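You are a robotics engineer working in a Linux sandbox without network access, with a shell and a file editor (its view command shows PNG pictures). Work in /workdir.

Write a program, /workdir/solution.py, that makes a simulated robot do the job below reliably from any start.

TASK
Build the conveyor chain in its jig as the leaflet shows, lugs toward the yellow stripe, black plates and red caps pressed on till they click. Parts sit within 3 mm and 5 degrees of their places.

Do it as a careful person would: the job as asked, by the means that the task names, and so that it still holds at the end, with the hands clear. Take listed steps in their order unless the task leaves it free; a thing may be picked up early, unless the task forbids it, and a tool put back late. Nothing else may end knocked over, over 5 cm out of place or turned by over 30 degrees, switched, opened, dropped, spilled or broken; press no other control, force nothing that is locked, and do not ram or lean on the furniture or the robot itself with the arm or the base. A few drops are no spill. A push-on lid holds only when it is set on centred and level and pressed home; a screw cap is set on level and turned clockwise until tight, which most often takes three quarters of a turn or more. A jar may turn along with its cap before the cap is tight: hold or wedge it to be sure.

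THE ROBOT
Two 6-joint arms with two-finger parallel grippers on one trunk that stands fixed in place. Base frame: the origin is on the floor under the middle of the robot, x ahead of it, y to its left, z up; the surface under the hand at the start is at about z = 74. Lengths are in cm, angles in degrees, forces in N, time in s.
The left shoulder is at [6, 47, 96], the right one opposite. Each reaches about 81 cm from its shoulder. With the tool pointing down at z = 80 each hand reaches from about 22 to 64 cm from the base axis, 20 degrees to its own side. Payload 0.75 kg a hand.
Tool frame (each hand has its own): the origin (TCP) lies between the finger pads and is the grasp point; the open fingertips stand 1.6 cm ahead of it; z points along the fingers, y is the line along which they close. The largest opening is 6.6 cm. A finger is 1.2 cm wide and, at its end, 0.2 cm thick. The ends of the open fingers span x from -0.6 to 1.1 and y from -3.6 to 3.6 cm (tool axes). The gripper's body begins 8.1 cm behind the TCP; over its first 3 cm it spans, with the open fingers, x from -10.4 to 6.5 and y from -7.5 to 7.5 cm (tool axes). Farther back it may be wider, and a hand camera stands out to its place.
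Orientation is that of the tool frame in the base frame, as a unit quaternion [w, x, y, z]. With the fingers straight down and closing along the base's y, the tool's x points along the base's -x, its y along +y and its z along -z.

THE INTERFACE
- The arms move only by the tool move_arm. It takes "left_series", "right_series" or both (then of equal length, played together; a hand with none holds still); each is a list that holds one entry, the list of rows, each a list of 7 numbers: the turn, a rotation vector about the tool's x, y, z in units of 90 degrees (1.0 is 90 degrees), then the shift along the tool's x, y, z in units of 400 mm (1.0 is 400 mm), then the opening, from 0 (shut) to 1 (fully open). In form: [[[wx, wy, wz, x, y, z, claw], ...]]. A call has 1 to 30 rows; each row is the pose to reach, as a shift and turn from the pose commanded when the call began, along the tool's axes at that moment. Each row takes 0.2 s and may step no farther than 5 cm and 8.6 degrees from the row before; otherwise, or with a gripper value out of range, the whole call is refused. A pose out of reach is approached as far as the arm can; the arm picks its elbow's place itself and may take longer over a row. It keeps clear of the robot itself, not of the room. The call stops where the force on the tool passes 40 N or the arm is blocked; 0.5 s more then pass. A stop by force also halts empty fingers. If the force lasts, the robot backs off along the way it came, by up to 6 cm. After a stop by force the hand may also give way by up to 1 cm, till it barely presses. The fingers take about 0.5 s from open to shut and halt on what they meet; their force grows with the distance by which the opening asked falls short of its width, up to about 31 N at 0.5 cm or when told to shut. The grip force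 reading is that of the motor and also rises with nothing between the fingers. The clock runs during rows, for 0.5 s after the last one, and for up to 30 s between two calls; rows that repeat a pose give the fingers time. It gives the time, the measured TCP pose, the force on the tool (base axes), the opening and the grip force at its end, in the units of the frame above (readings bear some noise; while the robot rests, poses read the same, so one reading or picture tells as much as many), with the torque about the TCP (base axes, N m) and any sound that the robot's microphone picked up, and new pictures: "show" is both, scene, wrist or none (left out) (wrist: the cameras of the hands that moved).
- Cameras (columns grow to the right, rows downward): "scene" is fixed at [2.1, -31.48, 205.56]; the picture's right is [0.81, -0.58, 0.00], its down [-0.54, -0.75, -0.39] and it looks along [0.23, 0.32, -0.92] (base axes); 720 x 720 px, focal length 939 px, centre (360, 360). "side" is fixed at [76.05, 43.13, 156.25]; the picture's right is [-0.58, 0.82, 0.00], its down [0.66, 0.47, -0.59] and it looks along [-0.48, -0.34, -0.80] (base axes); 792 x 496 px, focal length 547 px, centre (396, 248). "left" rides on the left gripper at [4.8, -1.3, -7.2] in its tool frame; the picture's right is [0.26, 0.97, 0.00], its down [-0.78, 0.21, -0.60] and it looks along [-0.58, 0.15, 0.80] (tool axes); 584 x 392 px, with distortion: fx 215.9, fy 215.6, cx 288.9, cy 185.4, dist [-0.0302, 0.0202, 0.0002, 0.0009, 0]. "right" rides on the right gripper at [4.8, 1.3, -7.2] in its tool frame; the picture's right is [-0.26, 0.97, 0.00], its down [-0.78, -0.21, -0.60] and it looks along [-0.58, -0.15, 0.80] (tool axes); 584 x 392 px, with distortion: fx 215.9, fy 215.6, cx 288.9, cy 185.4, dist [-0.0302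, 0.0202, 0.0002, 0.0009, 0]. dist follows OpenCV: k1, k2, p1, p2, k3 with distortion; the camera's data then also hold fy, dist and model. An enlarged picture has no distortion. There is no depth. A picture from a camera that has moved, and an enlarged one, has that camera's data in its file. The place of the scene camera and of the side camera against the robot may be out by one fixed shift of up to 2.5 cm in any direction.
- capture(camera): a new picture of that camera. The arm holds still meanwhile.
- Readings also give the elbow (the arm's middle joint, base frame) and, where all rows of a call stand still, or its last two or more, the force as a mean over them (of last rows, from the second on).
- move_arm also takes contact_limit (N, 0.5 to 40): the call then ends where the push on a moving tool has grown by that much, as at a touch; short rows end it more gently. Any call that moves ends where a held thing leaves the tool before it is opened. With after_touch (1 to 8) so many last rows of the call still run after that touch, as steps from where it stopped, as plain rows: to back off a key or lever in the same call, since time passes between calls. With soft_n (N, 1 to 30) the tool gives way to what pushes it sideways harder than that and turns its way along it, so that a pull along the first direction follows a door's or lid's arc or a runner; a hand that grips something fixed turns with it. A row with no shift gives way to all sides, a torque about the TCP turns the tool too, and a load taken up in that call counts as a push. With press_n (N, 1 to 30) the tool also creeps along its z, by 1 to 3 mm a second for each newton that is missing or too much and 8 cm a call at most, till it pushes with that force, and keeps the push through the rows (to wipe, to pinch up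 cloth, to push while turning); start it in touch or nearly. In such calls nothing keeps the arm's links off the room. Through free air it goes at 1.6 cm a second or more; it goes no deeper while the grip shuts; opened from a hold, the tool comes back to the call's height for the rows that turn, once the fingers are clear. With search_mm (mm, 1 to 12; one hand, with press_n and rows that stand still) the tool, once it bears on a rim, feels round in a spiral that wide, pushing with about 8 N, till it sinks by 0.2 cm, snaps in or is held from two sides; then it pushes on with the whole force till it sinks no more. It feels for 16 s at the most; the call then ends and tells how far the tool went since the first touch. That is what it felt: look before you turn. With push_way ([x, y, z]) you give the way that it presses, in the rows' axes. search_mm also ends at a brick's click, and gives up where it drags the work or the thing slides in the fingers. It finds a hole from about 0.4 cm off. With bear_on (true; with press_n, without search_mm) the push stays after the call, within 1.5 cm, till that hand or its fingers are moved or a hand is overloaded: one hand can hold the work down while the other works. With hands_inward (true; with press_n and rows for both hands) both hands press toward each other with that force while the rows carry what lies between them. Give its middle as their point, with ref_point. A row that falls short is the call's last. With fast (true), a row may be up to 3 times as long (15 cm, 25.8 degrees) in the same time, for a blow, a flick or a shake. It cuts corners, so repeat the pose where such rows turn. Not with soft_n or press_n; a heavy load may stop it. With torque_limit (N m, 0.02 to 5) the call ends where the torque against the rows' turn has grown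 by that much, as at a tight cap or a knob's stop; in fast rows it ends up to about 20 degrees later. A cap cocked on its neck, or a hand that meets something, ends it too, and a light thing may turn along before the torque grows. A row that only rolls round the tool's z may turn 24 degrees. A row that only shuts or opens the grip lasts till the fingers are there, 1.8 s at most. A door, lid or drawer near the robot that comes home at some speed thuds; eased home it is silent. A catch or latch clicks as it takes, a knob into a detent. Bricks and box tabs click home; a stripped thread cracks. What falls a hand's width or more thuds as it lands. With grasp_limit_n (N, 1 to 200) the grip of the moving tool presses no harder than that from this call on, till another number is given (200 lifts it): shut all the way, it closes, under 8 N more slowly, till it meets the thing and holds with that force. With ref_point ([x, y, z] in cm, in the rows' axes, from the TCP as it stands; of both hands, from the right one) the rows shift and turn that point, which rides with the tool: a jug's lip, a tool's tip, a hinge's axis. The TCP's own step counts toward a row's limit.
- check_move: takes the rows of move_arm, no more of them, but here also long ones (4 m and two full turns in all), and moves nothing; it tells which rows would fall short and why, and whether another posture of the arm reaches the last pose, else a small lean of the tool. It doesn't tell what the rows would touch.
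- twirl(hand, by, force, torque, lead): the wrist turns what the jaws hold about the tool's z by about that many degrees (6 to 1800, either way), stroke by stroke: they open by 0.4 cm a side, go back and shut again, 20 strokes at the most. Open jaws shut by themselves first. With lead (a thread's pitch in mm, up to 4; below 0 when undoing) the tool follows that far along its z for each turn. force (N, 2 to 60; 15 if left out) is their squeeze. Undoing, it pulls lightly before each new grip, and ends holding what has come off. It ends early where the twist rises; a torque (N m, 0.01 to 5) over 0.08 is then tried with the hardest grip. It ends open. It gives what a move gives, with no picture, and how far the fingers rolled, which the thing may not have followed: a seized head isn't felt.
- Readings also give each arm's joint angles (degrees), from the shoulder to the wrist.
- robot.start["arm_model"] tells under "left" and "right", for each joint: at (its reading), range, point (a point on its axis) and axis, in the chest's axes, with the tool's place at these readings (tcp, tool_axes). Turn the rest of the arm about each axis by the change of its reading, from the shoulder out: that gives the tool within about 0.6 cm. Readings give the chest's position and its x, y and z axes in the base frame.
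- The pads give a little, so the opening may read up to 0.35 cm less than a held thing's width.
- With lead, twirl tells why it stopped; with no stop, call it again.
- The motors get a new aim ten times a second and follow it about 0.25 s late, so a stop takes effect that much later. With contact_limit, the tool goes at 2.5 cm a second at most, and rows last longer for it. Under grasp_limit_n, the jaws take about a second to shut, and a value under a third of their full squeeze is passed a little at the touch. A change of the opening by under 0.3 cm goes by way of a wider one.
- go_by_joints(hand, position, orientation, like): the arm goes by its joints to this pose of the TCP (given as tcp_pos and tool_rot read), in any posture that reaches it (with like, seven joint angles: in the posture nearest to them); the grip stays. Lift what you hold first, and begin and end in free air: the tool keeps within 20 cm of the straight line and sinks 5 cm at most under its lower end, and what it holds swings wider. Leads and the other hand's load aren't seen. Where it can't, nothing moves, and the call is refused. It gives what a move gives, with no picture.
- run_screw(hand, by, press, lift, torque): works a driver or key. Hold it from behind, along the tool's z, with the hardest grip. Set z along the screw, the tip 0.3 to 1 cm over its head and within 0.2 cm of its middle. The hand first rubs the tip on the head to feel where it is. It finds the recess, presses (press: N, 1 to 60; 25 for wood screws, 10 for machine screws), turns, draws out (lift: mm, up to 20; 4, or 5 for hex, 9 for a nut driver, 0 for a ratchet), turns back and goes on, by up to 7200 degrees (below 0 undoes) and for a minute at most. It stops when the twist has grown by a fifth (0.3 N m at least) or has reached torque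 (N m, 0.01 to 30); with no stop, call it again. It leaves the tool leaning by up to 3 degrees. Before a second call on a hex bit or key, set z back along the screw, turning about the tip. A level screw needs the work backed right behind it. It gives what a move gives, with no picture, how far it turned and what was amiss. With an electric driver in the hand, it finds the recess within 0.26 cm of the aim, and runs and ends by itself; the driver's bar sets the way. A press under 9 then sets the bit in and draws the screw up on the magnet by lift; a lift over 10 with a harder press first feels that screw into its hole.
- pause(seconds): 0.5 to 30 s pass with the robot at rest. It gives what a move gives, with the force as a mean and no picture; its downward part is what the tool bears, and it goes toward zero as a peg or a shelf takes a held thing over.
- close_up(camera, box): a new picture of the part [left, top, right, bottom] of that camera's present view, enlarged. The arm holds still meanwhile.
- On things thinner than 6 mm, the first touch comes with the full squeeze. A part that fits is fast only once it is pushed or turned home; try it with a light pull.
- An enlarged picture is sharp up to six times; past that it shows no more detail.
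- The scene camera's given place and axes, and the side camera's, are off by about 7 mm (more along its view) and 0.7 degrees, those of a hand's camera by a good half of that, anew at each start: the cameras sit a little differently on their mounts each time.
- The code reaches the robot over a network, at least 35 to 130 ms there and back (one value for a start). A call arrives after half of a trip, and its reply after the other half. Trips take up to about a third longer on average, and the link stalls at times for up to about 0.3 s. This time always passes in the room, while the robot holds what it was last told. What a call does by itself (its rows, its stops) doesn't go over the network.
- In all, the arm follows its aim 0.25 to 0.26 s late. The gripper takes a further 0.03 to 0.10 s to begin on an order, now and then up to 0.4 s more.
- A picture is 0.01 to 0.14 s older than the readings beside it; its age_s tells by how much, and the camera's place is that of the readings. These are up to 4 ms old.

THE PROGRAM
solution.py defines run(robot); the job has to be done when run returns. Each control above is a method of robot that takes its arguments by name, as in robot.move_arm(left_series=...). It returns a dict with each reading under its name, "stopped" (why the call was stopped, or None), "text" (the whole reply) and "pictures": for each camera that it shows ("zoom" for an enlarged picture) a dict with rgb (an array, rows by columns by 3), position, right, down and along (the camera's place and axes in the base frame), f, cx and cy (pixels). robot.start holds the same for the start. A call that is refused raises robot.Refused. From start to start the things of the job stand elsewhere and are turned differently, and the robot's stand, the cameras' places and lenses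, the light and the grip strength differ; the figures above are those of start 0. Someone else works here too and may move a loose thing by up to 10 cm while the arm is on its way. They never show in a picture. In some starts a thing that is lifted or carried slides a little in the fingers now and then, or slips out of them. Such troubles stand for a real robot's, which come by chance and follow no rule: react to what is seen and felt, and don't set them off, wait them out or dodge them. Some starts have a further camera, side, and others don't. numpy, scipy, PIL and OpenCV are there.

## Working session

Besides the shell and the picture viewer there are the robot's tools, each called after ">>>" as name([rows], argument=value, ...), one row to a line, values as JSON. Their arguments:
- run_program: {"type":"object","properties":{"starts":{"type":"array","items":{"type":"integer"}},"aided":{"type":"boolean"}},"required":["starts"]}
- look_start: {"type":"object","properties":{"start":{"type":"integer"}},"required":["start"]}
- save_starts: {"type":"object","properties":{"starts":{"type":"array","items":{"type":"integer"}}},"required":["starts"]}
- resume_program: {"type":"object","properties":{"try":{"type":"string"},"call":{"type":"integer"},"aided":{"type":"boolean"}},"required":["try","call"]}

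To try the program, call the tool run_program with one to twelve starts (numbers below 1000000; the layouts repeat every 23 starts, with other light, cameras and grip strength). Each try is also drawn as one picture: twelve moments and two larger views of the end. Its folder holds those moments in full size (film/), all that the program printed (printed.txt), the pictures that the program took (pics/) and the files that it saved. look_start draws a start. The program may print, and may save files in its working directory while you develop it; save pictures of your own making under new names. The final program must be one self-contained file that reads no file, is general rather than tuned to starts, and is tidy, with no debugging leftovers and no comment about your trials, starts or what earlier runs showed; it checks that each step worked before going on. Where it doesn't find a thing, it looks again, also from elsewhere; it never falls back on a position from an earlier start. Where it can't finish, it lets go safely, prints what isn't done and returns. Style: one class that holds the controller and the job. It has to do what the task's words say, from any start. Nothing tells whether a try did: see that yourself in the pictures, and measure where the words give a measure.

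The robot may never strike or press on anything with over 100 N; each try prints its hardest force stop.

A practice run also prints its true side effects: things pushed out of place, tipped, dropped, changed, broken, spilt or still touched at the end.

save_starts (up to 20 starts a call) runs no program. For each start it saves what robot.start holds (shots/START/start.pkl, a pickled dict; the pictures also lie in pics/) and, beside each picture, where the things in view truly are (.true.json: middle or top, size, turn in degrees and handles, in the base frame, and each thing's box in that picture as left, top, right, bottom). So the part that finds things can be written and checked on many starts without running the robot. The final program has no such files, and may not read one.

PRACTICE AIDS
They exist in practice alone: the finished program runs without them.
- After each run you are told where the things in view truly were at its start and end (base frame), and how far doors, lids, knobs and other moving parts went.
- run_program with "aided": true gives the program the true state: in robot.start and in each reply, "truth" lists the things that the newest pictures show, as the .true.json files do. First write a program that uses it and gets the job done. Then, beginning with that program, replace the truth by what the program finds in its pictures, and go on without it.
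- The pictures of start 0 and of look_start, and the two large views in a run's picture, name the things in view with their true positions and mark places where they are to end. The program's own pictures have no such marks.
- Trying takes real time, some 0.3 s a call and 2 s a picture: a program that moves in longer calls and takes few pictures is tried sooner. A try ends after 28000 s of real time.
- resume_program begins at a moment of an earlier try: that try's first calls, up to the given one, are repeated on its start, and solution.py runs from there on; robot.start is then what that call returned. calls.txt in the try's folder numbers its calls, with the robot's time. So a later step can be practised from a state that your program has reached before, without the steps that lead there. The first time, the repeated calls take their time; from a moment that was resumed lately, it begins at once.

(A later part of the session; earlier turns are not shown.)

```bash
cd /workdir && cat tools/dev.py && cat mk lg && ls tools runs shots | head -120
```

```text
# ======== development hooks (not part of the final program)
import pickle, time, traceback, sys, copy
np.set_printoptions(suppress=True, linewidth=200, precision=2)
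LOG = []; TXT = open('log.txt', 'w'); STATE = dict(n=0, t=0, t0=time.time())
def dbg(*a): print('[%d]' % STATE['n'], *a, file=TXT, flush=True)
def fmt(T): return '(%.2f %.2f %.2f y%.1f t%.1f)' % (*T[:3, 3], yaw_of(T), tilt_of(T))
def fg(g): return '<%.1f %.1f %.1f | %.2f %.2f %.2f>' % (*np.degrees(g[:3]), *g[3:])
def who(k=2):
    f = sys._getframe(k); out = []
    while f and len(out) < 5:
        if f.f_code.co_name not in ('send', 'drive', 'follow', 'snap', 'look', 'call', 'w', '_snap', '_send'): out.append(f.f_code.co_name)
        f = f.f_back
    return '<'.join(out[:3])
class Spy:
    def __init__(s, r): s.r = r; s.start = r.start; s.Refused = r.Refused
    def __getattr__(s, name):
        def call(**k):
            STATE['n'] += 1
            r = getattr(s.r, name)(**k); STATE['last'] = r; STATE['t'] = r.get('time_s', STATE['t'])
            if name == 'move_arm':
                odd = {a: b for a, b in r.items() if a not in s.start and 'mean force' not in a and 'allow a turn' not in a and a != 'truth'}
                if odd or r['stopped']: dbg('REPLY', r['stopped'], odd)
            return r
        return call
_fit = fit
def fit(shape, guess, pictures, doubt, reach=8, hiders=(), *a, **k):
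    f = _fit(shape, guess, pictures, doubt, reach, hiders, *a, **k); n = getattr(pictures[0], 'n', -1)
    name = next((q.name for q in globals().get('KINDS', []) if q.shape is shape), 'jig' if len(shape.edges) > 600 else 'other')
    LOG.append(dict(what='fit', n=n, name=name, guess=guess, pose=f.pose, score=f.score, count=f.count, camera=pictures[0].camera.copy(), who=who()))
    v = visible_edges(shape, f.pose, pictures[0], hiders)
    if len(v.index): o, w = edges_near(pictures[0], v, 3); LOG[-1]['dots'] = (v.pixels.astype(np.float32), (w * np.exp(-.5 * (o / 1.1) ** 2)).max(1).astype(np.float16))
    if f.count: dbg('  fit', name, who(), 's=%.2f n=%d' % (f.score, f.count), fmt(f.pose), fg(gap(f.pose, guess)))
    return f
__snap, __send = ChainBuilder.snap, ChainBuilder.send
def _snap(self, arm, box):
    p = __snap(self, arm, box); p.n = STATE['n']
    LOG.append(dict(what='pic', n=p.n, side=arm.side, camera=p.camera.copy(), f=p.f, centre=p.centre, joints=arm.joints, width=arm.width, eye=arm.eye, jig=self.jig, who=who(), errors=arm.errors.copy(), built=len(self.built), axes=self.axes.copy(), held=arm.held and (arm.held.kind.name, arm.held.grip.copy()), truth=STATE['last'].get('truth')))
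    return p
def _send(self, arm, aims, **k):
    q0 = arm.joints
    try: return __send(self, arm, aims, **k)
    finally:
        r = STATE['last']; c = joints_at(arm, aims[-1])
        LOG.append(dict(what='move', n=STATE['n'], side=arm.side, q0=q0, q=arm.joints, c=c, rows=len(aims), lag=arm.lag.copy(), who=who(), tool=true_tool(arm), F=r.get(arm.side + '_wrist_force'), t=STATE['t'], J=np.array(r[arm.side + '_joint angles'])[[0, 1, 3, 4, 5, 6]]))
        dbg(arm.side[0], who(), len(aims), fmt(true_tool(arm) @ pose(axes=DOWN)), 'lag', (c - arm.joints).round(1), 'F', r.get(arm.side + '_wrist_force'), 'w', arm.width)
ChainBuilder.snap, ChainBuilder.send = _snap, _send
__land = ChainBuilder.land
def w(self, arm, goal, *a, **k):
    r = __land(self, arm, goal, *a, **k); dbg('  miss', fg(gap(goal, true_tool(arm))), 'elbow %.0f' % arm.joints[2]); LOG[-1]['miss'] = gap(goal, true_tool(arm)); return r
ChainBuilder.land = w
def run(robot):
    job = ChainBuilder(Spy(robot))
    try: job.work()
    except Exception: print(traceback.format_exc()[-900:])
    finally:
        pickle.dump(LOG, open('log.pkl', 'wb')); print('calls', STATE['n'], 'sim %.0f real %.0f cpu %.0f' % (STATE['t'], time.time() - STATE['t0'], time.process_time()))
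#!/bin/sh
cd /workdir; cat src/*.py tools/dev.py $1 > solution.py
#!/bin/sh
# lg RUN from to [grep -v pattern]
f=$(ls -d /workdir/runs/$(echo $1 | sed 's/:/_start/')* | head -1)/log.txt
case $1 in *:*) f=/workdir/runs/$(echo $1 | sed 's/:/_start/')/log.txt;; esac
awk -v a=$2 -v b=$3 '{n=substr($1,2)+0} n>=a&&n<=b' $f | grep -v -E "${4:-zzzz}" | sed 's/  */ /g' | cut -c1-${W:-170}
runs:
002_start0
003_start0
004_start0
005_start23
005_start46
005_start69
006_start13
007_start0
007_start1
007_start2
007_start3
007_start4
007_start5
007_start6
007_start7
007_start8
007_start9
008_start1
009_start9
010_start0
011_start0
012_start0
013_start0
014_start3
015_start0
016_start0

shots:
0
1
10
11
12
13
14
15
16
17
18
19
2
3
4
5
6
7
8
9

tools:
dev.py
ed.py
exlib.py
geo.py
kin.py
lib.py
mont.py
mv.py
see.py
```

```bash
cd /workdir && cat tools/ed.py tools/see.py tools/mont.py | head -120; ls runs/016_start0 | head -20; ls shots/1 shots/1/pics; ./lg 016 640 809 'fit|miss' | cut -c1-150 | head -90
```

```text
def sub(f,a,b):
    import glob
    f=glob.glob('/workdir/src/'+f+'*')[0] if f[0].isdigit() else f
    s=open(f).read(); assert s.count(a)==1,(f,a,s.count(a)); open(f,'w').write(s.replace(a,b))
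def cut(f,a,b,new):
    import glob
    f=glob.glob('/workdir/src/'+f+'*')[0] if f[0].isdigit() else f
    s=open(f).read(); i=s.index(a); j=s.index(b,i) if b else len(s); open(f,'w').write(s[:i]+new+s[j:])
# see.py run cols width n n n-m ...  (prefix r: raw)
exec(open('/workdir/tools/lib.py').read())
if os.path.exists('/workdir/tmp/a.jpg'): os.remove('/workdir/tmp/a.jpg')
R=Run(sys.argv[1]);ims=[]
for a in sys.argv[4:]:
    if ':' in a: R=Run(a);continue
    raw=a[0]=='r';a=a.lstrip('r').split('-')
    for n in range(int(a[0]),int(a[-1])+1):
        if n not in R.pics: continue
        p=R.pic(n);im=draw(p,[])
        if not raw:
            for l in R.fits(n):
                if 'dots' in l:
                    for u,k in zip(*l['dots']): cv2.circle(im,tuple(int(round(x*16)) for x in (u+.5)*1.5-.5),16,(0,255,255) if k>.4 else (255,0,255),-1,cv2.LINE_AA,4)
        ims.append(label(im,'%d %s'%(n,p.l['who'].split('<')[0])))
mont(ims,'/workdir/tmp/a.jpg',int(sys.argv[2]),int(sys.argv[3]))
import sys, cv2, numpy as np
def mont(files,out,cols,w):
    ims=[cv2.imread(f) if isinstance(f,str) else f for f in files]
    ims=[cv2.resize(i,(w,int(i.shape[0]*w/i.shape[1])),interpolation=cv2.INTER_AREA) for i in ims]
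    h=max(i.shape[0] for i in ims)
    rows=(len(ims)+cols-1)//cols
    M=np.zeros((rows*h,cols*w,3),np.uint8)
    for k,i in enumerate(ims):
        M[k//cols*h:k//cols*h+i.shape[0],k%cols*w:k%cols*w+w]=i
        if isinstance(files[k],str):
            p=files[k].split('/')
            cv2.putText(M,(p[-3] if len(p)>2 else '')+' '+p[-1][:-4],(k%cols*w+3,k//cols*h+14),0,0.45,(0,255,255),1)
    cv2.imwrite(out,M)
if __name__=='__main__':
    mont(sys.argv[4:],sys.argv[1],int(sys.argv[2]),int(sys.argv[3]))
calls.txt
film
film.png
log.pkl
log.txt
pics
printed.txt
solution.py
shots/1:
pics
start.pkl

shots/1/pics:
000_left.json
000_left.png
000_left.true.json
000_right.json
000_right.png
000_right.true.json
000_scene.json
000_scene.png
000_scene.true.json
000_side.json
000_side.png
000_side.true.json
[640] SEATED lug plate [3, 4] (4.95 0.00 2.40 y0.1 t0.0) [-0.19 -0.11 -0.05 -0.06]
[641] r swing<travel<insert 15 (42.45 -2.37 84.38 y0.0 t19.9) lag [ 0.1 0.2 1. -0.5 -0.8 0.5] F [0.2, 0.3, 2.3] w 6.61
[643] r swing<travel<insert 11 (43.03 -2.64 84.52 y60.0 t15.4) lag [-0. 0.6 0.2 0.4 -0.3 -0.5] F [0.7, 0.3, 2.3] w 6.61
[644] PLAN cap [1] left cost 0.5 (31.21 3.79 74.00 y-0.0 t0.0) tool (31.21 3.79 75.80 y160.0 t0.0) w 1.5 1.6 True (43.14 10.19 78.80 y-90.9 t0.0)
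[645] r swing<park<travel 13 (31.91 -40.28 98.30 y0.5 t1.5) lag [ 0.2 -0.2 0. -0.8 0.6 0.9] F [3.6, 0.6, 0.8] w 6.61
[646] l swing<travel<approach 23 (34.15 9.21 88.28 y-170.6 t0.3) lag [-0. 0.5 -0.6 -0.3 0.3 0.5] F [-3.6, 4.3, -1.2] w 6.61
[647] l swing<travel<approach 5 (31.22 3.82 82.93 y160.2 t0.6) lag [ 0.1 0.6 0.2 -0.6 -0. 0.6] F [-0.4, -1.3, 2.1] w 6.61
[650] l land<settle<pick 7 (31.28 3.90 77.65 y159.9 t0.2) lag [ 0. 0.1 0.5 -0.7 -0.2 0.1] F [-0.1, -0.2, 1.1] w 6.61
[652] l land<settle<pick 6 (31.05 3.75 77.30 y160.2 t0.5) lag [ 0.3 0.2 0.6 -1.3 -0.4 1. ] F [0.0, -0.4, 2.9] w 3.11
[653] l land<pick<advance 9 (31.11 3.76 76.00 y160.0 t0.3) lag [ 0.1 0.3 0.6 -0.8 -0.4 0.5] F [1.5, -1.3, 3.0] w 3.11
[654] l set_opening<pick<advance 1 (31.11 3.74 75.95 y159.9 t0.5) lag [ 0.1 0.4 0.4 -0.7 0. 0.3] F [-0.1, -1.0, 6.8] w 1.4
[655] l move<pick<advance 3 (31.09 3.80 78.58 y159.9 t0.2) lag [-0. -1.5 -0.1 -0.7 -0.1 0.2] F [-0.2, 0.5, -4.2] w 1.4
[657] l swing<travel<insert 7 (43.14 10.22 83.70 y-171.0 t0.8) lag [ 0. 0.4 0.6 -0.4 -0.4 -0.1] F [0.7, -1.3, 1.3] w 1.4
[660] l land<settle<line_up 6 (43.05 10.18 82.07 y-170.9 t1.0) lag [ 0.3 0.3 0.7 -0.7 -0.5 0.5] F [0.8, -0.9, 2.3] w 1.4
[662] l land<enter<insert 9 (43.10 10.22 81.21 y-170.5 t1.3) lag [ 0.1 0.3 0.9 -0.2 -0.7 0.4] F [0.3, -0.3, 2.2] w 1.4
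[663] ENTRY cap [1] 3.7 0 h=3.25 <-0.2 -0.2 0.4 | -0.05 -0.04 0.45> clicks 0
[664] l move<insert<insert 2 (43.07 10.22 80.77 y-170.3 t1.6) lag [ 0. 0.7 1.1 -0.3 -0.3 0.4] F [1.8, -2.1, 9.2] w 1.4
[665] PUSH 4 h=2.88 clicks 0
[666] REPLY None {'heard': 'snap'}
[666] l move<insert<insert 4 (43.08 10.27 80.66 y-170.3 t2.1) lag [-0.1 1. 1.1 -0.2 0. 0.2] F [3.2, -1.4, 12.5] w 1.4
[667] PUSH 10 h=2.77 clicks 0
[668] l move<insert<insert 7 (43.02 10.26 80.67 y-170.4 t2.3) lag [ 0.1 0.7 1.4 -0.4 0.4 0.3] F [7.4, -7.1, 10.3] w 1.4
[669] PUSH 16 h=2.76 clicks 0
[670] l move<insert<insert 8 (43.00 10.27 80.69 y-170.5 t2.8) lag [ 0.1 1.4 1.6 -0.3 0.8 0.2] F [9.2, -9.5, 13.9] w 1.4
[671] PUSH 22 h=2.76 clicks 0
[672] l move<insert<insert 11 (42.97 10.28 80.66 y-170.7 t3.1) lag [ 0. 2. 2.1 -0.2 0.9 -0. ] F [8.2, -8.4, 16.1] w 1.4
[673] PUSH 28 h=2.75 clicks 0
[674] l move<insert<insert 2 (43.01 10.29 80.70 y-170.6 t3.1) lag [ 0. -0.8 0.7 -0.4 -0.3 0.5] F [3.0, -2.9, -1.0] w 1.4
[675] l set_opening<let_go<insert 1 (42.95 10.27 80.67 y-170.6 t3.0) lag [ 0. -0.8 0.7 -0.2 -0.5 0.3] F [4.1, -4.5, -2.0] w 2.31
[676] l move<insert<insert 3 (42.84 10.40 84.28 y-170.7 t3.0) lag [ 0. -1.2 -0.4 -0.4 0.1 0.1] F [-0.1, -1.0, -3.0] w 2.31
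[677] l set_opening<insert<insert 1 (42.84 10.32 84.38 y-170.7 t3.1) lag [ 0.1 -1.1 -0.4 -0.4 0.1 0.2] F [0.5, -0.7, -3.0] w 6.61
[678] SEATED cap [1] (-7.64 0.01 2.85 y-79.7 t0.0) [ 0.09 -0.03]
[678] PLAN cap [2] right cost 2.2 (53.24 -14.29 74.00 y0.0 t0.0) tool (52.93 -14.83 75.87 y60.0 t24.0) w 1.5 1.6 True (42.97 5.33 78.80 y-90.9 t0.0)
[679] l swing<park<travel 23 (32.75 38.99 97.88 y-7.4 t1.4) lag [ 0.2 -0.3 0.2 0.4 0.5 -0.4] F [4.5, -1.4, 0.5] w 6.61
[680] l swing<park<travel 1 (31.74 39.93 98.33 y-0.2 t1.1) lag [ 0.2 -0.4 0.2 0.3 0.3 -0.4] F [5.0, -1.5, 1.0] w 6.61
[681] r swing<travel<approach 11 (52.90 -14.75 83.22 y60.2 t24.5) lag [ 0.1 0.5 0.6 -0.6 -0.6 0.5] F [-0.1, 2.1, 0.9] w 6.61
[683] r land<settle<pick 8 (52.68 -14.76 77.90 y60.0 t24.2) lag [ 0.1 0.4 0.5 -0.6 -0.5 0.4] F [0.7, 0.7, 1.3] w 6.61
[685] r land<settle<pick 6 (52.67 -14.74 77.06 y60.0 t24.0) lag [ 0.2 0.3 0.6 -0.6 -0.6 0.5] F [0.8, 0.8, 1.0] w 3.11
[686] r land<pick<advance 9 (52.64 -14.73 76.02 y59.9 t24.1) lag [ 0.1 0.5 0.4 -0.8 -0.6 0.4] F [0.8, 0.6, 1.4] w 3.11
[687] r set_opening<pick<advance 1 (52.60 -14.69 75.97 y60.1 t24.1) lag [ 0.1 0.5 0.4 -0.6 -0.5 0.4] F [-1.0, -0.4, 3.3] w 1.4
[688] r move<pick<advance 3 (52.68 -14.59 78.69 y59.9 t24.5) lag [-0.3 -1.2 -0.2 -0.6 0.5 0.2] F [4.8, 3.4, -4.0] w 1.4
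[690] r swing<travel<insert 9 (42.39 4.86 84.01 y49.1 t24.4) lag [-0.2 0.7 0.2 -0.1 -0.3 0. ] F [1.2, 0.2, 1.5] w 1.4
[693] r land<settle<line_up 6 (42.54 4.77 82.10 y49.1 t24.1) lag [ 0.2 0.1 0.7 -0.1 -0.5 0.1] F [0.5, 1.5, 2.0] w 1.4
[695] r land<enter<insert 9 (42.54 4.96 81.51 y49.3 t24.2) lag [ 0.2 0.1 1.1 -0.3 -0.8 0.3] F [1.1, 0.3, 2.1] w 1.4
[696] ENTRY cap [2] 3.7 0 h=3.54 <0.2 0.1 0.0 | -0.10 0.00 0.74> clicks 0
[697] r land<enter<insert 10 (42.53 4.90 81.50 y48.8 t24.4) lag [ 0.2 0.3 0.9 -0.1 -0.5 -0.2] F [-1.1, -1.9, 3.3] w 1.4
[698] ENTRY cap [2] 3.7 1 h=3.45 <0.3 0.0 -0.3 | -0.01 0.02 0.65> clicks 0
[699] REPLY None {'heard': 'snap'}
[699] r move<insert<insert 3 (42.56 4.80 80.82 y49.0 t24.4) lag [ 0.1 0.7 1. 0.5 0.2 -0.1] F [0.0, -1.1, 4.2] w 1.4
[700] PUSH 4 h=2.80 clicks 0
[701] r move<insert<insert 7 (42.52 4.77 80.82 y49.0 t24.0) lag [0.2 0.4 1.8 0.1 0.4 0.3] F [6.3, 8.7, 6.6] w 1.4
[702] PUSH 10 h=2.80 clicks 0
[703] r move<insert<insert 10 (42.51 4.71 80.85 y48.7 t23.8) lag [0.2 1.3 2.3 0.5 1.3 0. ] F [10.0, 12.9, 10.7] w 1.4
[704] PUSH 16 h=2.81 clicks 0
[705] r move<insert<insert 14 (42.36 4.66 80.77 y48.2 t23.5) lag [ 0.2 2.3 2.4 0.6 2.1 -0.3] F [14.7, 20.2, 13.5] w 1.44
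[706] PUSH 22 h=2.81 clicks 0
[707] REPLY stopped in row 19 (right hand): the held thing left the tool; the commanded pose is now the measured one {'stopped in row 19 (right hand)'
[707] r move<insert<insert 19 (41.84 3.87 80.06 y47.8 t20.7) lag [0.3 3. 2.7 0.3 0.7 0.1] F [-3.3, -3.9, 1.3] w 0.0
[708] r free<recover<fill 6 (41.62 3.42 84.41 y48.3 t19.1) lag [ 0. -1.2 -0.5 0.3 0.1 -0. ] F [0.4, 1.7, -3.0] w 0.0
[709] r set_opening<let_go<recover 1 (41.56 3.50 84.57 y48.1 t19.1) lag [ 0. -1.2 -0.2 0. -0.2 -0.1] F [1.0, 0.5, -3.3] w 0.8
[710] r set_opening<scan<look_for 1 (41.69 3.63 84.89 y48.1 t19.8) lag [-0. -0.9 -0.3 0.3 0.3 -0.1] F [5.6, 8.9, -2.0] w 6.61
[711] r swing<travel<scan 8 (32.18 -3.54 106.48 y-1.0 t16.6) lag [ 0.1 -0.4 -0.5 0.3 0.6 0.3] F [3.7, 8.1, 2.6] w 6.61
[712] PLAN cap [2] right cost 2.1 (54.17 -25.96 74.00 y0.0 t0.0) tool (53.58 -25.74 75.87 y-20.0 t24.0) w 1.5 1.6 True (42.97 5.41 78.80 y-90.9 t0.0)
[713] r swing<travel<approach 11 (53.52 -25.79 83.18 y-20.3 t23.9) lag [ 0.3 1. -0.1 -1.1 0.4 0.7] F [0.9, 0.9, 1.4] w 6.61
[715] r land<settle<pick 7 (53.23 -25.46 78.02 y-20.5 t24.0) lag [ 0.1 0.6 0.5 -0.9 -0.3 0.1] F [1.5, 0.7, 1.5] w 6.61
[716] r land<settle<pick 7 (53.31 -25.63 77.78 y-20.0 t23.8) lag [ 0.2 0.6 0.5 -1.3 -0.3 0.7] F [0.6, 1.1, 2.4] w 6.61
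[718] r land<settle<pick 7 (53.30 -25.50 77.15 y-20.1 t24.0) lag [ 0.1 0.7 0.3 -1.4 0.2 0.6] F [-0.3, 1.4, 2.0] w 3.11
[719] r land<settle<pick 7 (53.29 -25.75 77.14 y-19.9 t24.2) lag [ 0.2 0.8 -0. -0.9 0.4 0.4] F [0.7, 0.8, 1.4] w 3.11
[720] r land<settle<pick 7 (53.29 -25.64 77.11 y-20.1 t23.7) lag [ 0.1 0.6 0.5 -1.3 -0.4 0.6] F [0.0, -0.1, 1.7] w 3.11
[721] r land<pick<advance 9 (53.40 -25.55 75.94 y-20.3 t24.1) lag [ 0.2 0.7 0.3 -1.2 0.3 0.3] F [0.5, 0.1, 1.5] w 3.11
[722] r set_opening<pick<advance 1 (53.40 -25.57 75.89 y-19.8 t24.3) lag [ 0.1 0.6 0.4 -0.8 -0. 0.3] F [0.4, 0.4, 2.6] w 1.4
[723] r move<pick<advance 3 (53.43 -25.53 78.53 y-20.1 t24.2) lag [-0.1 -1. 0.1 -0.8 0.6 0.3] F [4.7, 2.7, -3.0] w 1.4
[725] r swing<travel<insert 13 (42.61 5.02 84.02 y49.0 t24.4) lag [-0.1 0.8 -0. 0.1 0.1 0.1] F [-0.3, 1.0, 2.3] w 1.4
[728] r land<settle<line_up 6 (42.68 4.95 82.46 y49.0 t24.0) lag [ 0.2 0.6 0.5 -0.2 -0.4 0.3] F [1.1, 1.0, 2.6] w 1.4
[729] r land<settle<line_up 7 (42.58 4.86 81.97 y48.7 t23.5) lag [ 0.3 0.7 0.1 -0.3 -0.3 0.2] F [1.0, 1.9, 1.7] w 1.4
[730] r land<settle<line_up 7 (42.59 5.07 82.13 y49.0 t23.9) lag [ 0.2 0.7 0.2 -0.3 -0.1 0.3] F [1.0, 2.0, 2.4] w 1.4
[731] r land<settle<line_up 7 (42.59 4.92 81.99 y48.8 t23.6) lag [ 0.3 0.8 -0.1 -0.3 0. 0.3] F [0.4, 0.9, 1.2] w 1.4
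[733] r land<enter<insert 9 (42.82 5.17 81.91 y48.6 t24.3) lag [ 0.3 1.1 0.8 -0.4 -0.4 0.2] F [1.2, 0.9, 8.9] w 1.4
[734] ENTRY cap [2] 3.7 0 h=4.79 <30.3 27.9 -2.4 | 0.15 -0.24 1.99> clicks 0
[735] r free<recover<fill 6 (42.25 4.39 84.49 y49.3 t21.4) lag [ 0.2 -1.1 -0.8 -0. 0.3 0.1] F [0.5, 0.8, -4.0] w 1.4
[736] r swing<travel<set_down 9 (28.75 -11.88 77.86 y42.3 t16.5) lag [-0.1 1.1 -0. 0.1 0.1 -0. ] F [0.1, 0.7, 1.9] w 1.4
[738] r land<settle<set_down 6 (28.88 -11.97 76.12 y41.9 t21.8) lag [ 0.4 1.3 0.4 -0.5 -0.7 0.2] F [-0.2, -0.7, 14.2] w 1.4
[739] r land<settle<set_down 6 (29.06 -11.74 75.86 y41.8 t21.7) lag [ 0.6 1.6 0.9 -0.6 -0.8 0.2] F [2.3, 1.4, 14.9] w 1.4
[740] r land<set_down<recover 9 (29.10 -11.70 75.72 y41.3 t21.4) lag [ 0.8 2.6 1.1 -0.5 -1.2 -0.5] F [2.3, -1.2, 31.9] w 1.4
[741] r set_opening<let_go<set_down 1 (28.68 -11.20 75.80 y41.9 t21.0) lag [-0.1 2.7 1.3 -0.5 -1. -0.8] F [1.8, 2.4, 29.0] w 2.73
[741] PLAN cap [2] left cost 1.5 (28.00 -12.33 74.00 y40.0 t0.0) tool (28.07 -11.93 75.88 y80.0 t16.0) w 1.5 1.6 True (42.97 5.41 78.80 y-90.9 t0.0)
[742] r swing<park<travel 12 (31.90 -40.16 98.23 y0.1 t1.6) lag [ 0.5 -0.3 -0.1 -1.2 0.9 1.3] F [4.0, 1.5, 1.1] w 2.8
[743] l swing<travel<approach 17 (27.77 -11.87 82.59 y79.5 t15.6) lag [ 0.4 0.3 -0. -1. 0. 0.3] F [0.0, -1.0, 2.1] w 6.61
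[745] l swing<travel<scan 13 (20.55 -6.14 105.66 y0.2 t11.6) lag [ 0.6 -1.6 -0.7 -0.6 0.1 0.8] F [0.5, -1.5, -2.4] w 6.61
[747] PLAN cap [2] right cost 2.1 (25.01 -38.27 74.00 y0.0 t0.0) tool (25.61 -38.06 75.87 y20.0 t24.0) w 1.5 1.6 True (42.97 5.41 78.80 y-90.9 t0.0)
```

View /workdir/start0/pics/000_scene.png

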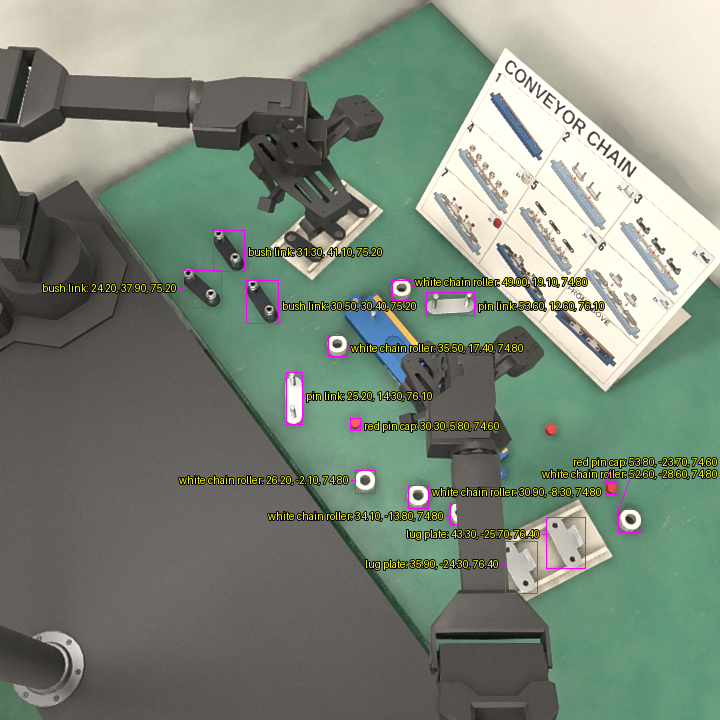

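```bash
cd /workdir && grep -B1 SEATED runs/016_start0/log.txt | grep -v '^--' | sed 's/sight<insert<[a-z]*//; s/  */ /g' | awk '/fit/{match($0,/s=[0-9.]+ n=[0-9]+/); s=substr($0,RSTART,RLENGTH)} /SEATED/{print s, $0}' | cut -c1-100; grep -E 'ENTRY|PUSH|REPLY' runs/016_start0/log.txt | sed 's/ clicks 0//' | head -100 | cut -c1-90
```

```text
s=0.88 n=216 [137] SEATED pin link [1, 2] (-5.10 0.06 -0.30 y179.8 t0.0) [0. 0. 0. 0.]
s=0.88 n=216 [165] SEATED pin link [3, 4] (5.04 0.03 -0.33 y179.5 t0.0) [0. 0. 0. 0.]
s=0.66 n=247 [203] SEATED bush link [0, 1] (-10.17 -0.00 0.10 y-0.6 t0.0) [ 0. 0. 0. -0.01]
s=0.57 n=254 [236] SEATED bush link [2, 3] (0.04 -0.00 0.00 y-179.6 t0.0) [ 0. 0. 0.05 -0.05]
s=0.65 n=244 [267] SEATED bush link [4, 5] (10.18 0.05 0.04 y-179.8 t0.0) [ 0.02 -0.04 0. 0. ]
s=0.71 n=134 [300] SEATED roller [0] (-12.78 -0.00 0.46 y-80.3 t0.0) [ 0.01 -0.01]
s=0.60 n=134 [325] SEATED roller [1] (-7.67 -0.04 0.39 y-75.1 t0.0) [ 0.04 -0.01]
s=0.61 n=132 [356] SEATED roller [2] (-2.58 -0.03 0.42 y80.0 t0.0) [ 0.03 -0.05]
s=0.63 n=135 [385] SEATED roller [3] (2.59 -0.04 0.39 y134.8 t0.0) [-0.02 -0.05]
s=0.64 n=130 [410] SEATED roller [4] (7.66 -0.01 1.54 y144.6 t13.0) [-0.03 -0.02]
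s=0.65 n=135 [438] SEATED roller [5] (12.72 -0.01 0.38 y140.1 t0.0) [ 0. -0.01]
s=0.94 n=120 [480] SEATED black plate [0, 1] (-10.14 0.08 2.08 y-179.5 t0.0) [ 0.01 -0.01 0.09 0.02]
s=0.96 n=119 [517] SEATED black plate [2, 3] (-0.07 -0.03 1.96 y-179.9 t0.0) [-0.12 -0.09 -0.18 -0.1
s=0.89 n=120 [557] SEATED black plate [4, 5] (10.06 0.07 2.17 y-179.7 t0.0) [-0.05 -0.06 0. -0.01]
s=0.79 n=171 [611] SEATED lug plate [1, 2] (-5.08 0.02 2.50 y0.0 t0.0) [ 0.09 0.02 -0.13 -0.07]
s=0.81 n=171 [640] SEATED lug plate [3, 4] (4.95 0.00 2.40 y0.1 t0.0) [-0.19 -0.11 -0.05 -0.06]
s=0.71 n=111 [678] SEATED cap [1] (-7.64 0.01 2.85 y-79.7 t0.0) [ 0.09 -0.03]
[131] ENTRY pin link [1, 2] 0 0 h=-0.27 <0.6 -0.3 -0.1 | 0.03 0.06 0.12>
[133] PUSH 3 h=-0.31
[159] ENTRY pin link [3, 4] 0 0 h=-0.35 <0.8 0.1 -0.4 | -0.01 0.03 0.05>
[161] PUSH 3 h=-0.37
[194] ENTRY bush link [0, 1] 3.7 0 h=3.27 <-0.1 -0.1 -0.2 | -0.01 0.02 3.27>
[196] ENTRY bush link [0, 1] 2.0 0 h=1.66 <-1.1 0.1 -0.5 | -0.01 -0.05 1.66>
[198] PUSH 3 h=0.18
[229] ENTRY bush link [2, 3] 3.7 0 h=3.29 <0.2 -0.2 0.1 | -0.03 -0.00 3.28>
[231] PUSH 3 h=0.14
[258] ENTRY bush link [4, 5] 3.7 0 h=3.41 <0.3 0.0 -0.2 | 0.02 -0.07 3.41>
[260] ENTRY bush link [4, 5] 2.0 0 h=1.61 <-0.1 -1.1 0.6 | 0.08 -0.04 1.56>
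[262] PUSH 3 h=0.34
[293] ENTRY roller [0] 2.4 0 h=1.97 <0.1 0.2 -0.4 | -0.05 -0.04 1.57>
[295] PUSH 3 h=0.48
[316] ENTRY roller [1] 3.7 0 h=3.18 <0.0 0.3 -0.0 | -0.03 -0.08 2.78>
[318] ENTRY roller [1] 2.4 0 h=1.93 <-0.1 0.0 0.1 | -0.11 -0.04 1.53>
[320] PUSH 3 h=0.40
[347] ENTRY roller [2] 3.7 0 h=3.22 <0.0 0.2 -0.1 | -0.15 -0.06 2.82>
[349] ENTRY roller [2] 2.4 0 h=1.93 <0.2 -0.2 -0.0 | -0.11 0.04 1.53>
[351] PUSH 3 h=0.40
[376] ENTRY roller [3] 3.7 0 h=3.25 <-0.1 0.1 -0.1 | -0.01 -0.01 2.85>
[378] ENTRY roller [3] 2.4 0 h=1.83 <0.1 -0.1 -0.1 | 0.01 0.04 1.43>
[380] PUSH 3 h=0.37
[401] ENTRY roller [4] 3.7 0 h=3.19 <0.0 -0.2 0.1 | -0.10 -0.06 2.79>
[403] ENTRY roller [4] 2.4 0 h=2.00 <0.3 -0.0 0.0 | -0.01 0.07 1.60>
[405] PUSH 3 h=1.57
[431] ENTRY roller [5] 2.4 0 h=1.90 <0.2 -0.2 -0.0 | -0.05 0.00 1.50>
[433] PUSH 3 h=0.50
[463] ENTRY black plate [0, 1] 3.7 0 h=3.24 <0.2 -0.3 0.1 | -0.12 0.12 1.22>
[464] REPLY None {'heard': 'snap'}
[465] ENTRY black plate [0, 1] 2.4 0 h=2.06 <0.9 0.2 -0.4 | 0.01 -0.00 0.05>
[467] PUSH 4 h=2.05
[469] PUSH 10 h=2.05
[471] PUSH 16 h=2.06
[473] PUSH 22 h=2.06
[475] PUSH 28 h=2.05
[500] ENTRY black plate [2, 3] 3.7 0 h=3.19 <0.7 0.1 -0.2 | -0.10 -0.03 1.18>
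[501] REPLY None {'heard': 'snap'}
[502] ENTRY black plate [2, 3] 2.4 0 h=2.00 <-0.4 0.1 -0.0 | 0.00 0.02 -0.01>
[504] PUSH 4 h=1.95
[506] PUSH 10 h=1.95
[508] PUSH 16 h=1.95
[510] PUSH 22 h=1.95
[512] PUSH 28 h=1.92
[540] ENTRY black plate [4, 5] 3.7 0 h=3.16 <0.2 -0.2 -0.4 | -0.09 0.06 1.15>
[542] ENTRY black plate [4, 5] 2.4 0 h=2.29 <0.7 1.2 -0.7 | 0.04 0.02 0.24>
[543] REPLY None {'heard': 'snap'}
[544] PUSH 4 h=2.18
[546] PUSH 10 h=2.19
[548] PUSH 16 h=2.24
[550] PUSH 22 h=2.19
[552] PUSH 28 h=2.15
[604] ENTRY lug plate [1, 2] 3.7 0 h=3.35 <0.0 -0.5 0.1 | -0.09 0.00 0.93>
[606] PUSH 3 h=2.58
[633] ENTRY lug plate [3, 4] 3.7 0 h=3.22 <-0.0 -0.2 -0.2 | -0.08 0.01 0.81>
[635] PUSH 3 h=2.42
[663] ENTRY cap [1] 3.7 0 h=3.25 <-0.2 -0.2 0.4 | -0.05 -0.04 0.45>
[665] PUSH 4 h=2.88
[666] REPLY None {'heard': 'snap'}
[667] PUSH 10 h=2.77
[669] PUSH 16 h=2.76
[671] PUSH 22 h=2.76
[673] PUSH 28 h=2.75
[696] ENTRY cap [2] 3.7 0 h=3.54 <0.2 0.1 0.0 | -0.10 0.00 0.74>
[698] ENTRY cap [2] 3.7 1 h=3.45 <0.3 0.0 -0.3 | -0.01 0.02 0.65>
[699] REPLY None {'heard': 'snap'}
[700] PUSH 4 h=2.80
[702] PUSH 10 h=2.80
[704] PUSH 16 h=2.81
[706] PUSH 22 h=2.81
[707] REPLY stopped in row 19 (right hand): the held thing left the tool; the commanded po
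[734] ENTRY cap [2] 3.7 0 h=4.79 <30.3 27.9 -2.4 | 0.15 -0.24 1.99>
[771] ENTRY cap [2] 3.7 0 h=4.05 <0.5 0.7 0.1 | -0.19 0.14 1.25>
[773] ENTRY cap [2] 3.7 1 h=4.06 <0.4 0.6 0.1 | -0.18 0.20 1.26>
[775] ENTRY cap [2] 3.7 2 h=4.04 <0.7 0.6 0.2 | -0.23 0.30 1.24>
[777] ENTRY cap [2] 3.7 3 h=4.05 <0.5 0.4 0.0 | -0.18 0.21 1.25>
[779] ENTRY cap [2] 3.7 4 h=4.03 <0.5 0.4 0.3 | -0.18 0.15 1.23>
[781] ENTRY cap [2] 3.7 5 h=4.03 <0.6 0.7 0.2 | -0.14 0.26 1.23>
[783] ENTRY cap [2] 3.7 6 h=4.02 <0.6 0.4 0.2 | -0.17 0.36 1.22>
[785] ENTRY cap [2] 3.7 7 h=4.01 <0.5 0.4 0.1 | -0.22 0.32 1.21>
[787] ENTRY cap [2] 3.7 8 h=3.99 <0.4 0.4 0.1 | -0.17 0.13 1.19>
[789] ENTRY cap [2] 3.7 9 h=4.00 <0.8 0.4 0.2 | -0.09 0.13 1.20>
[791] ENTRY cap [2] 3.7 10 h=4.00 <0.4 0.5 0.1 | -0.08 0.19 1.20>
[795] REPLY None {'right hand out of reach, approached as far as the arm can': "row 3 (row
[797] REPLY None {'right hand out of reach, approached as far as the arm can': "row 5 (row
[799] REPLY None {'right hand out of reach, approached as far as the arm can': "row 5 (row
[801] REPLY None {'right hand out of reach, approached as far as the arm can': "row 4 (row
[803] REPLY None {'right hand out of reach, approached as far as the arm can': "row 4 (row
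[805] REPLY None {'right hand out of reach, approached as far as the arm can': "row 4 (row
[807] REPLY None {'right hand out of reach, approached as far as the arm can': "row 4 (row
```

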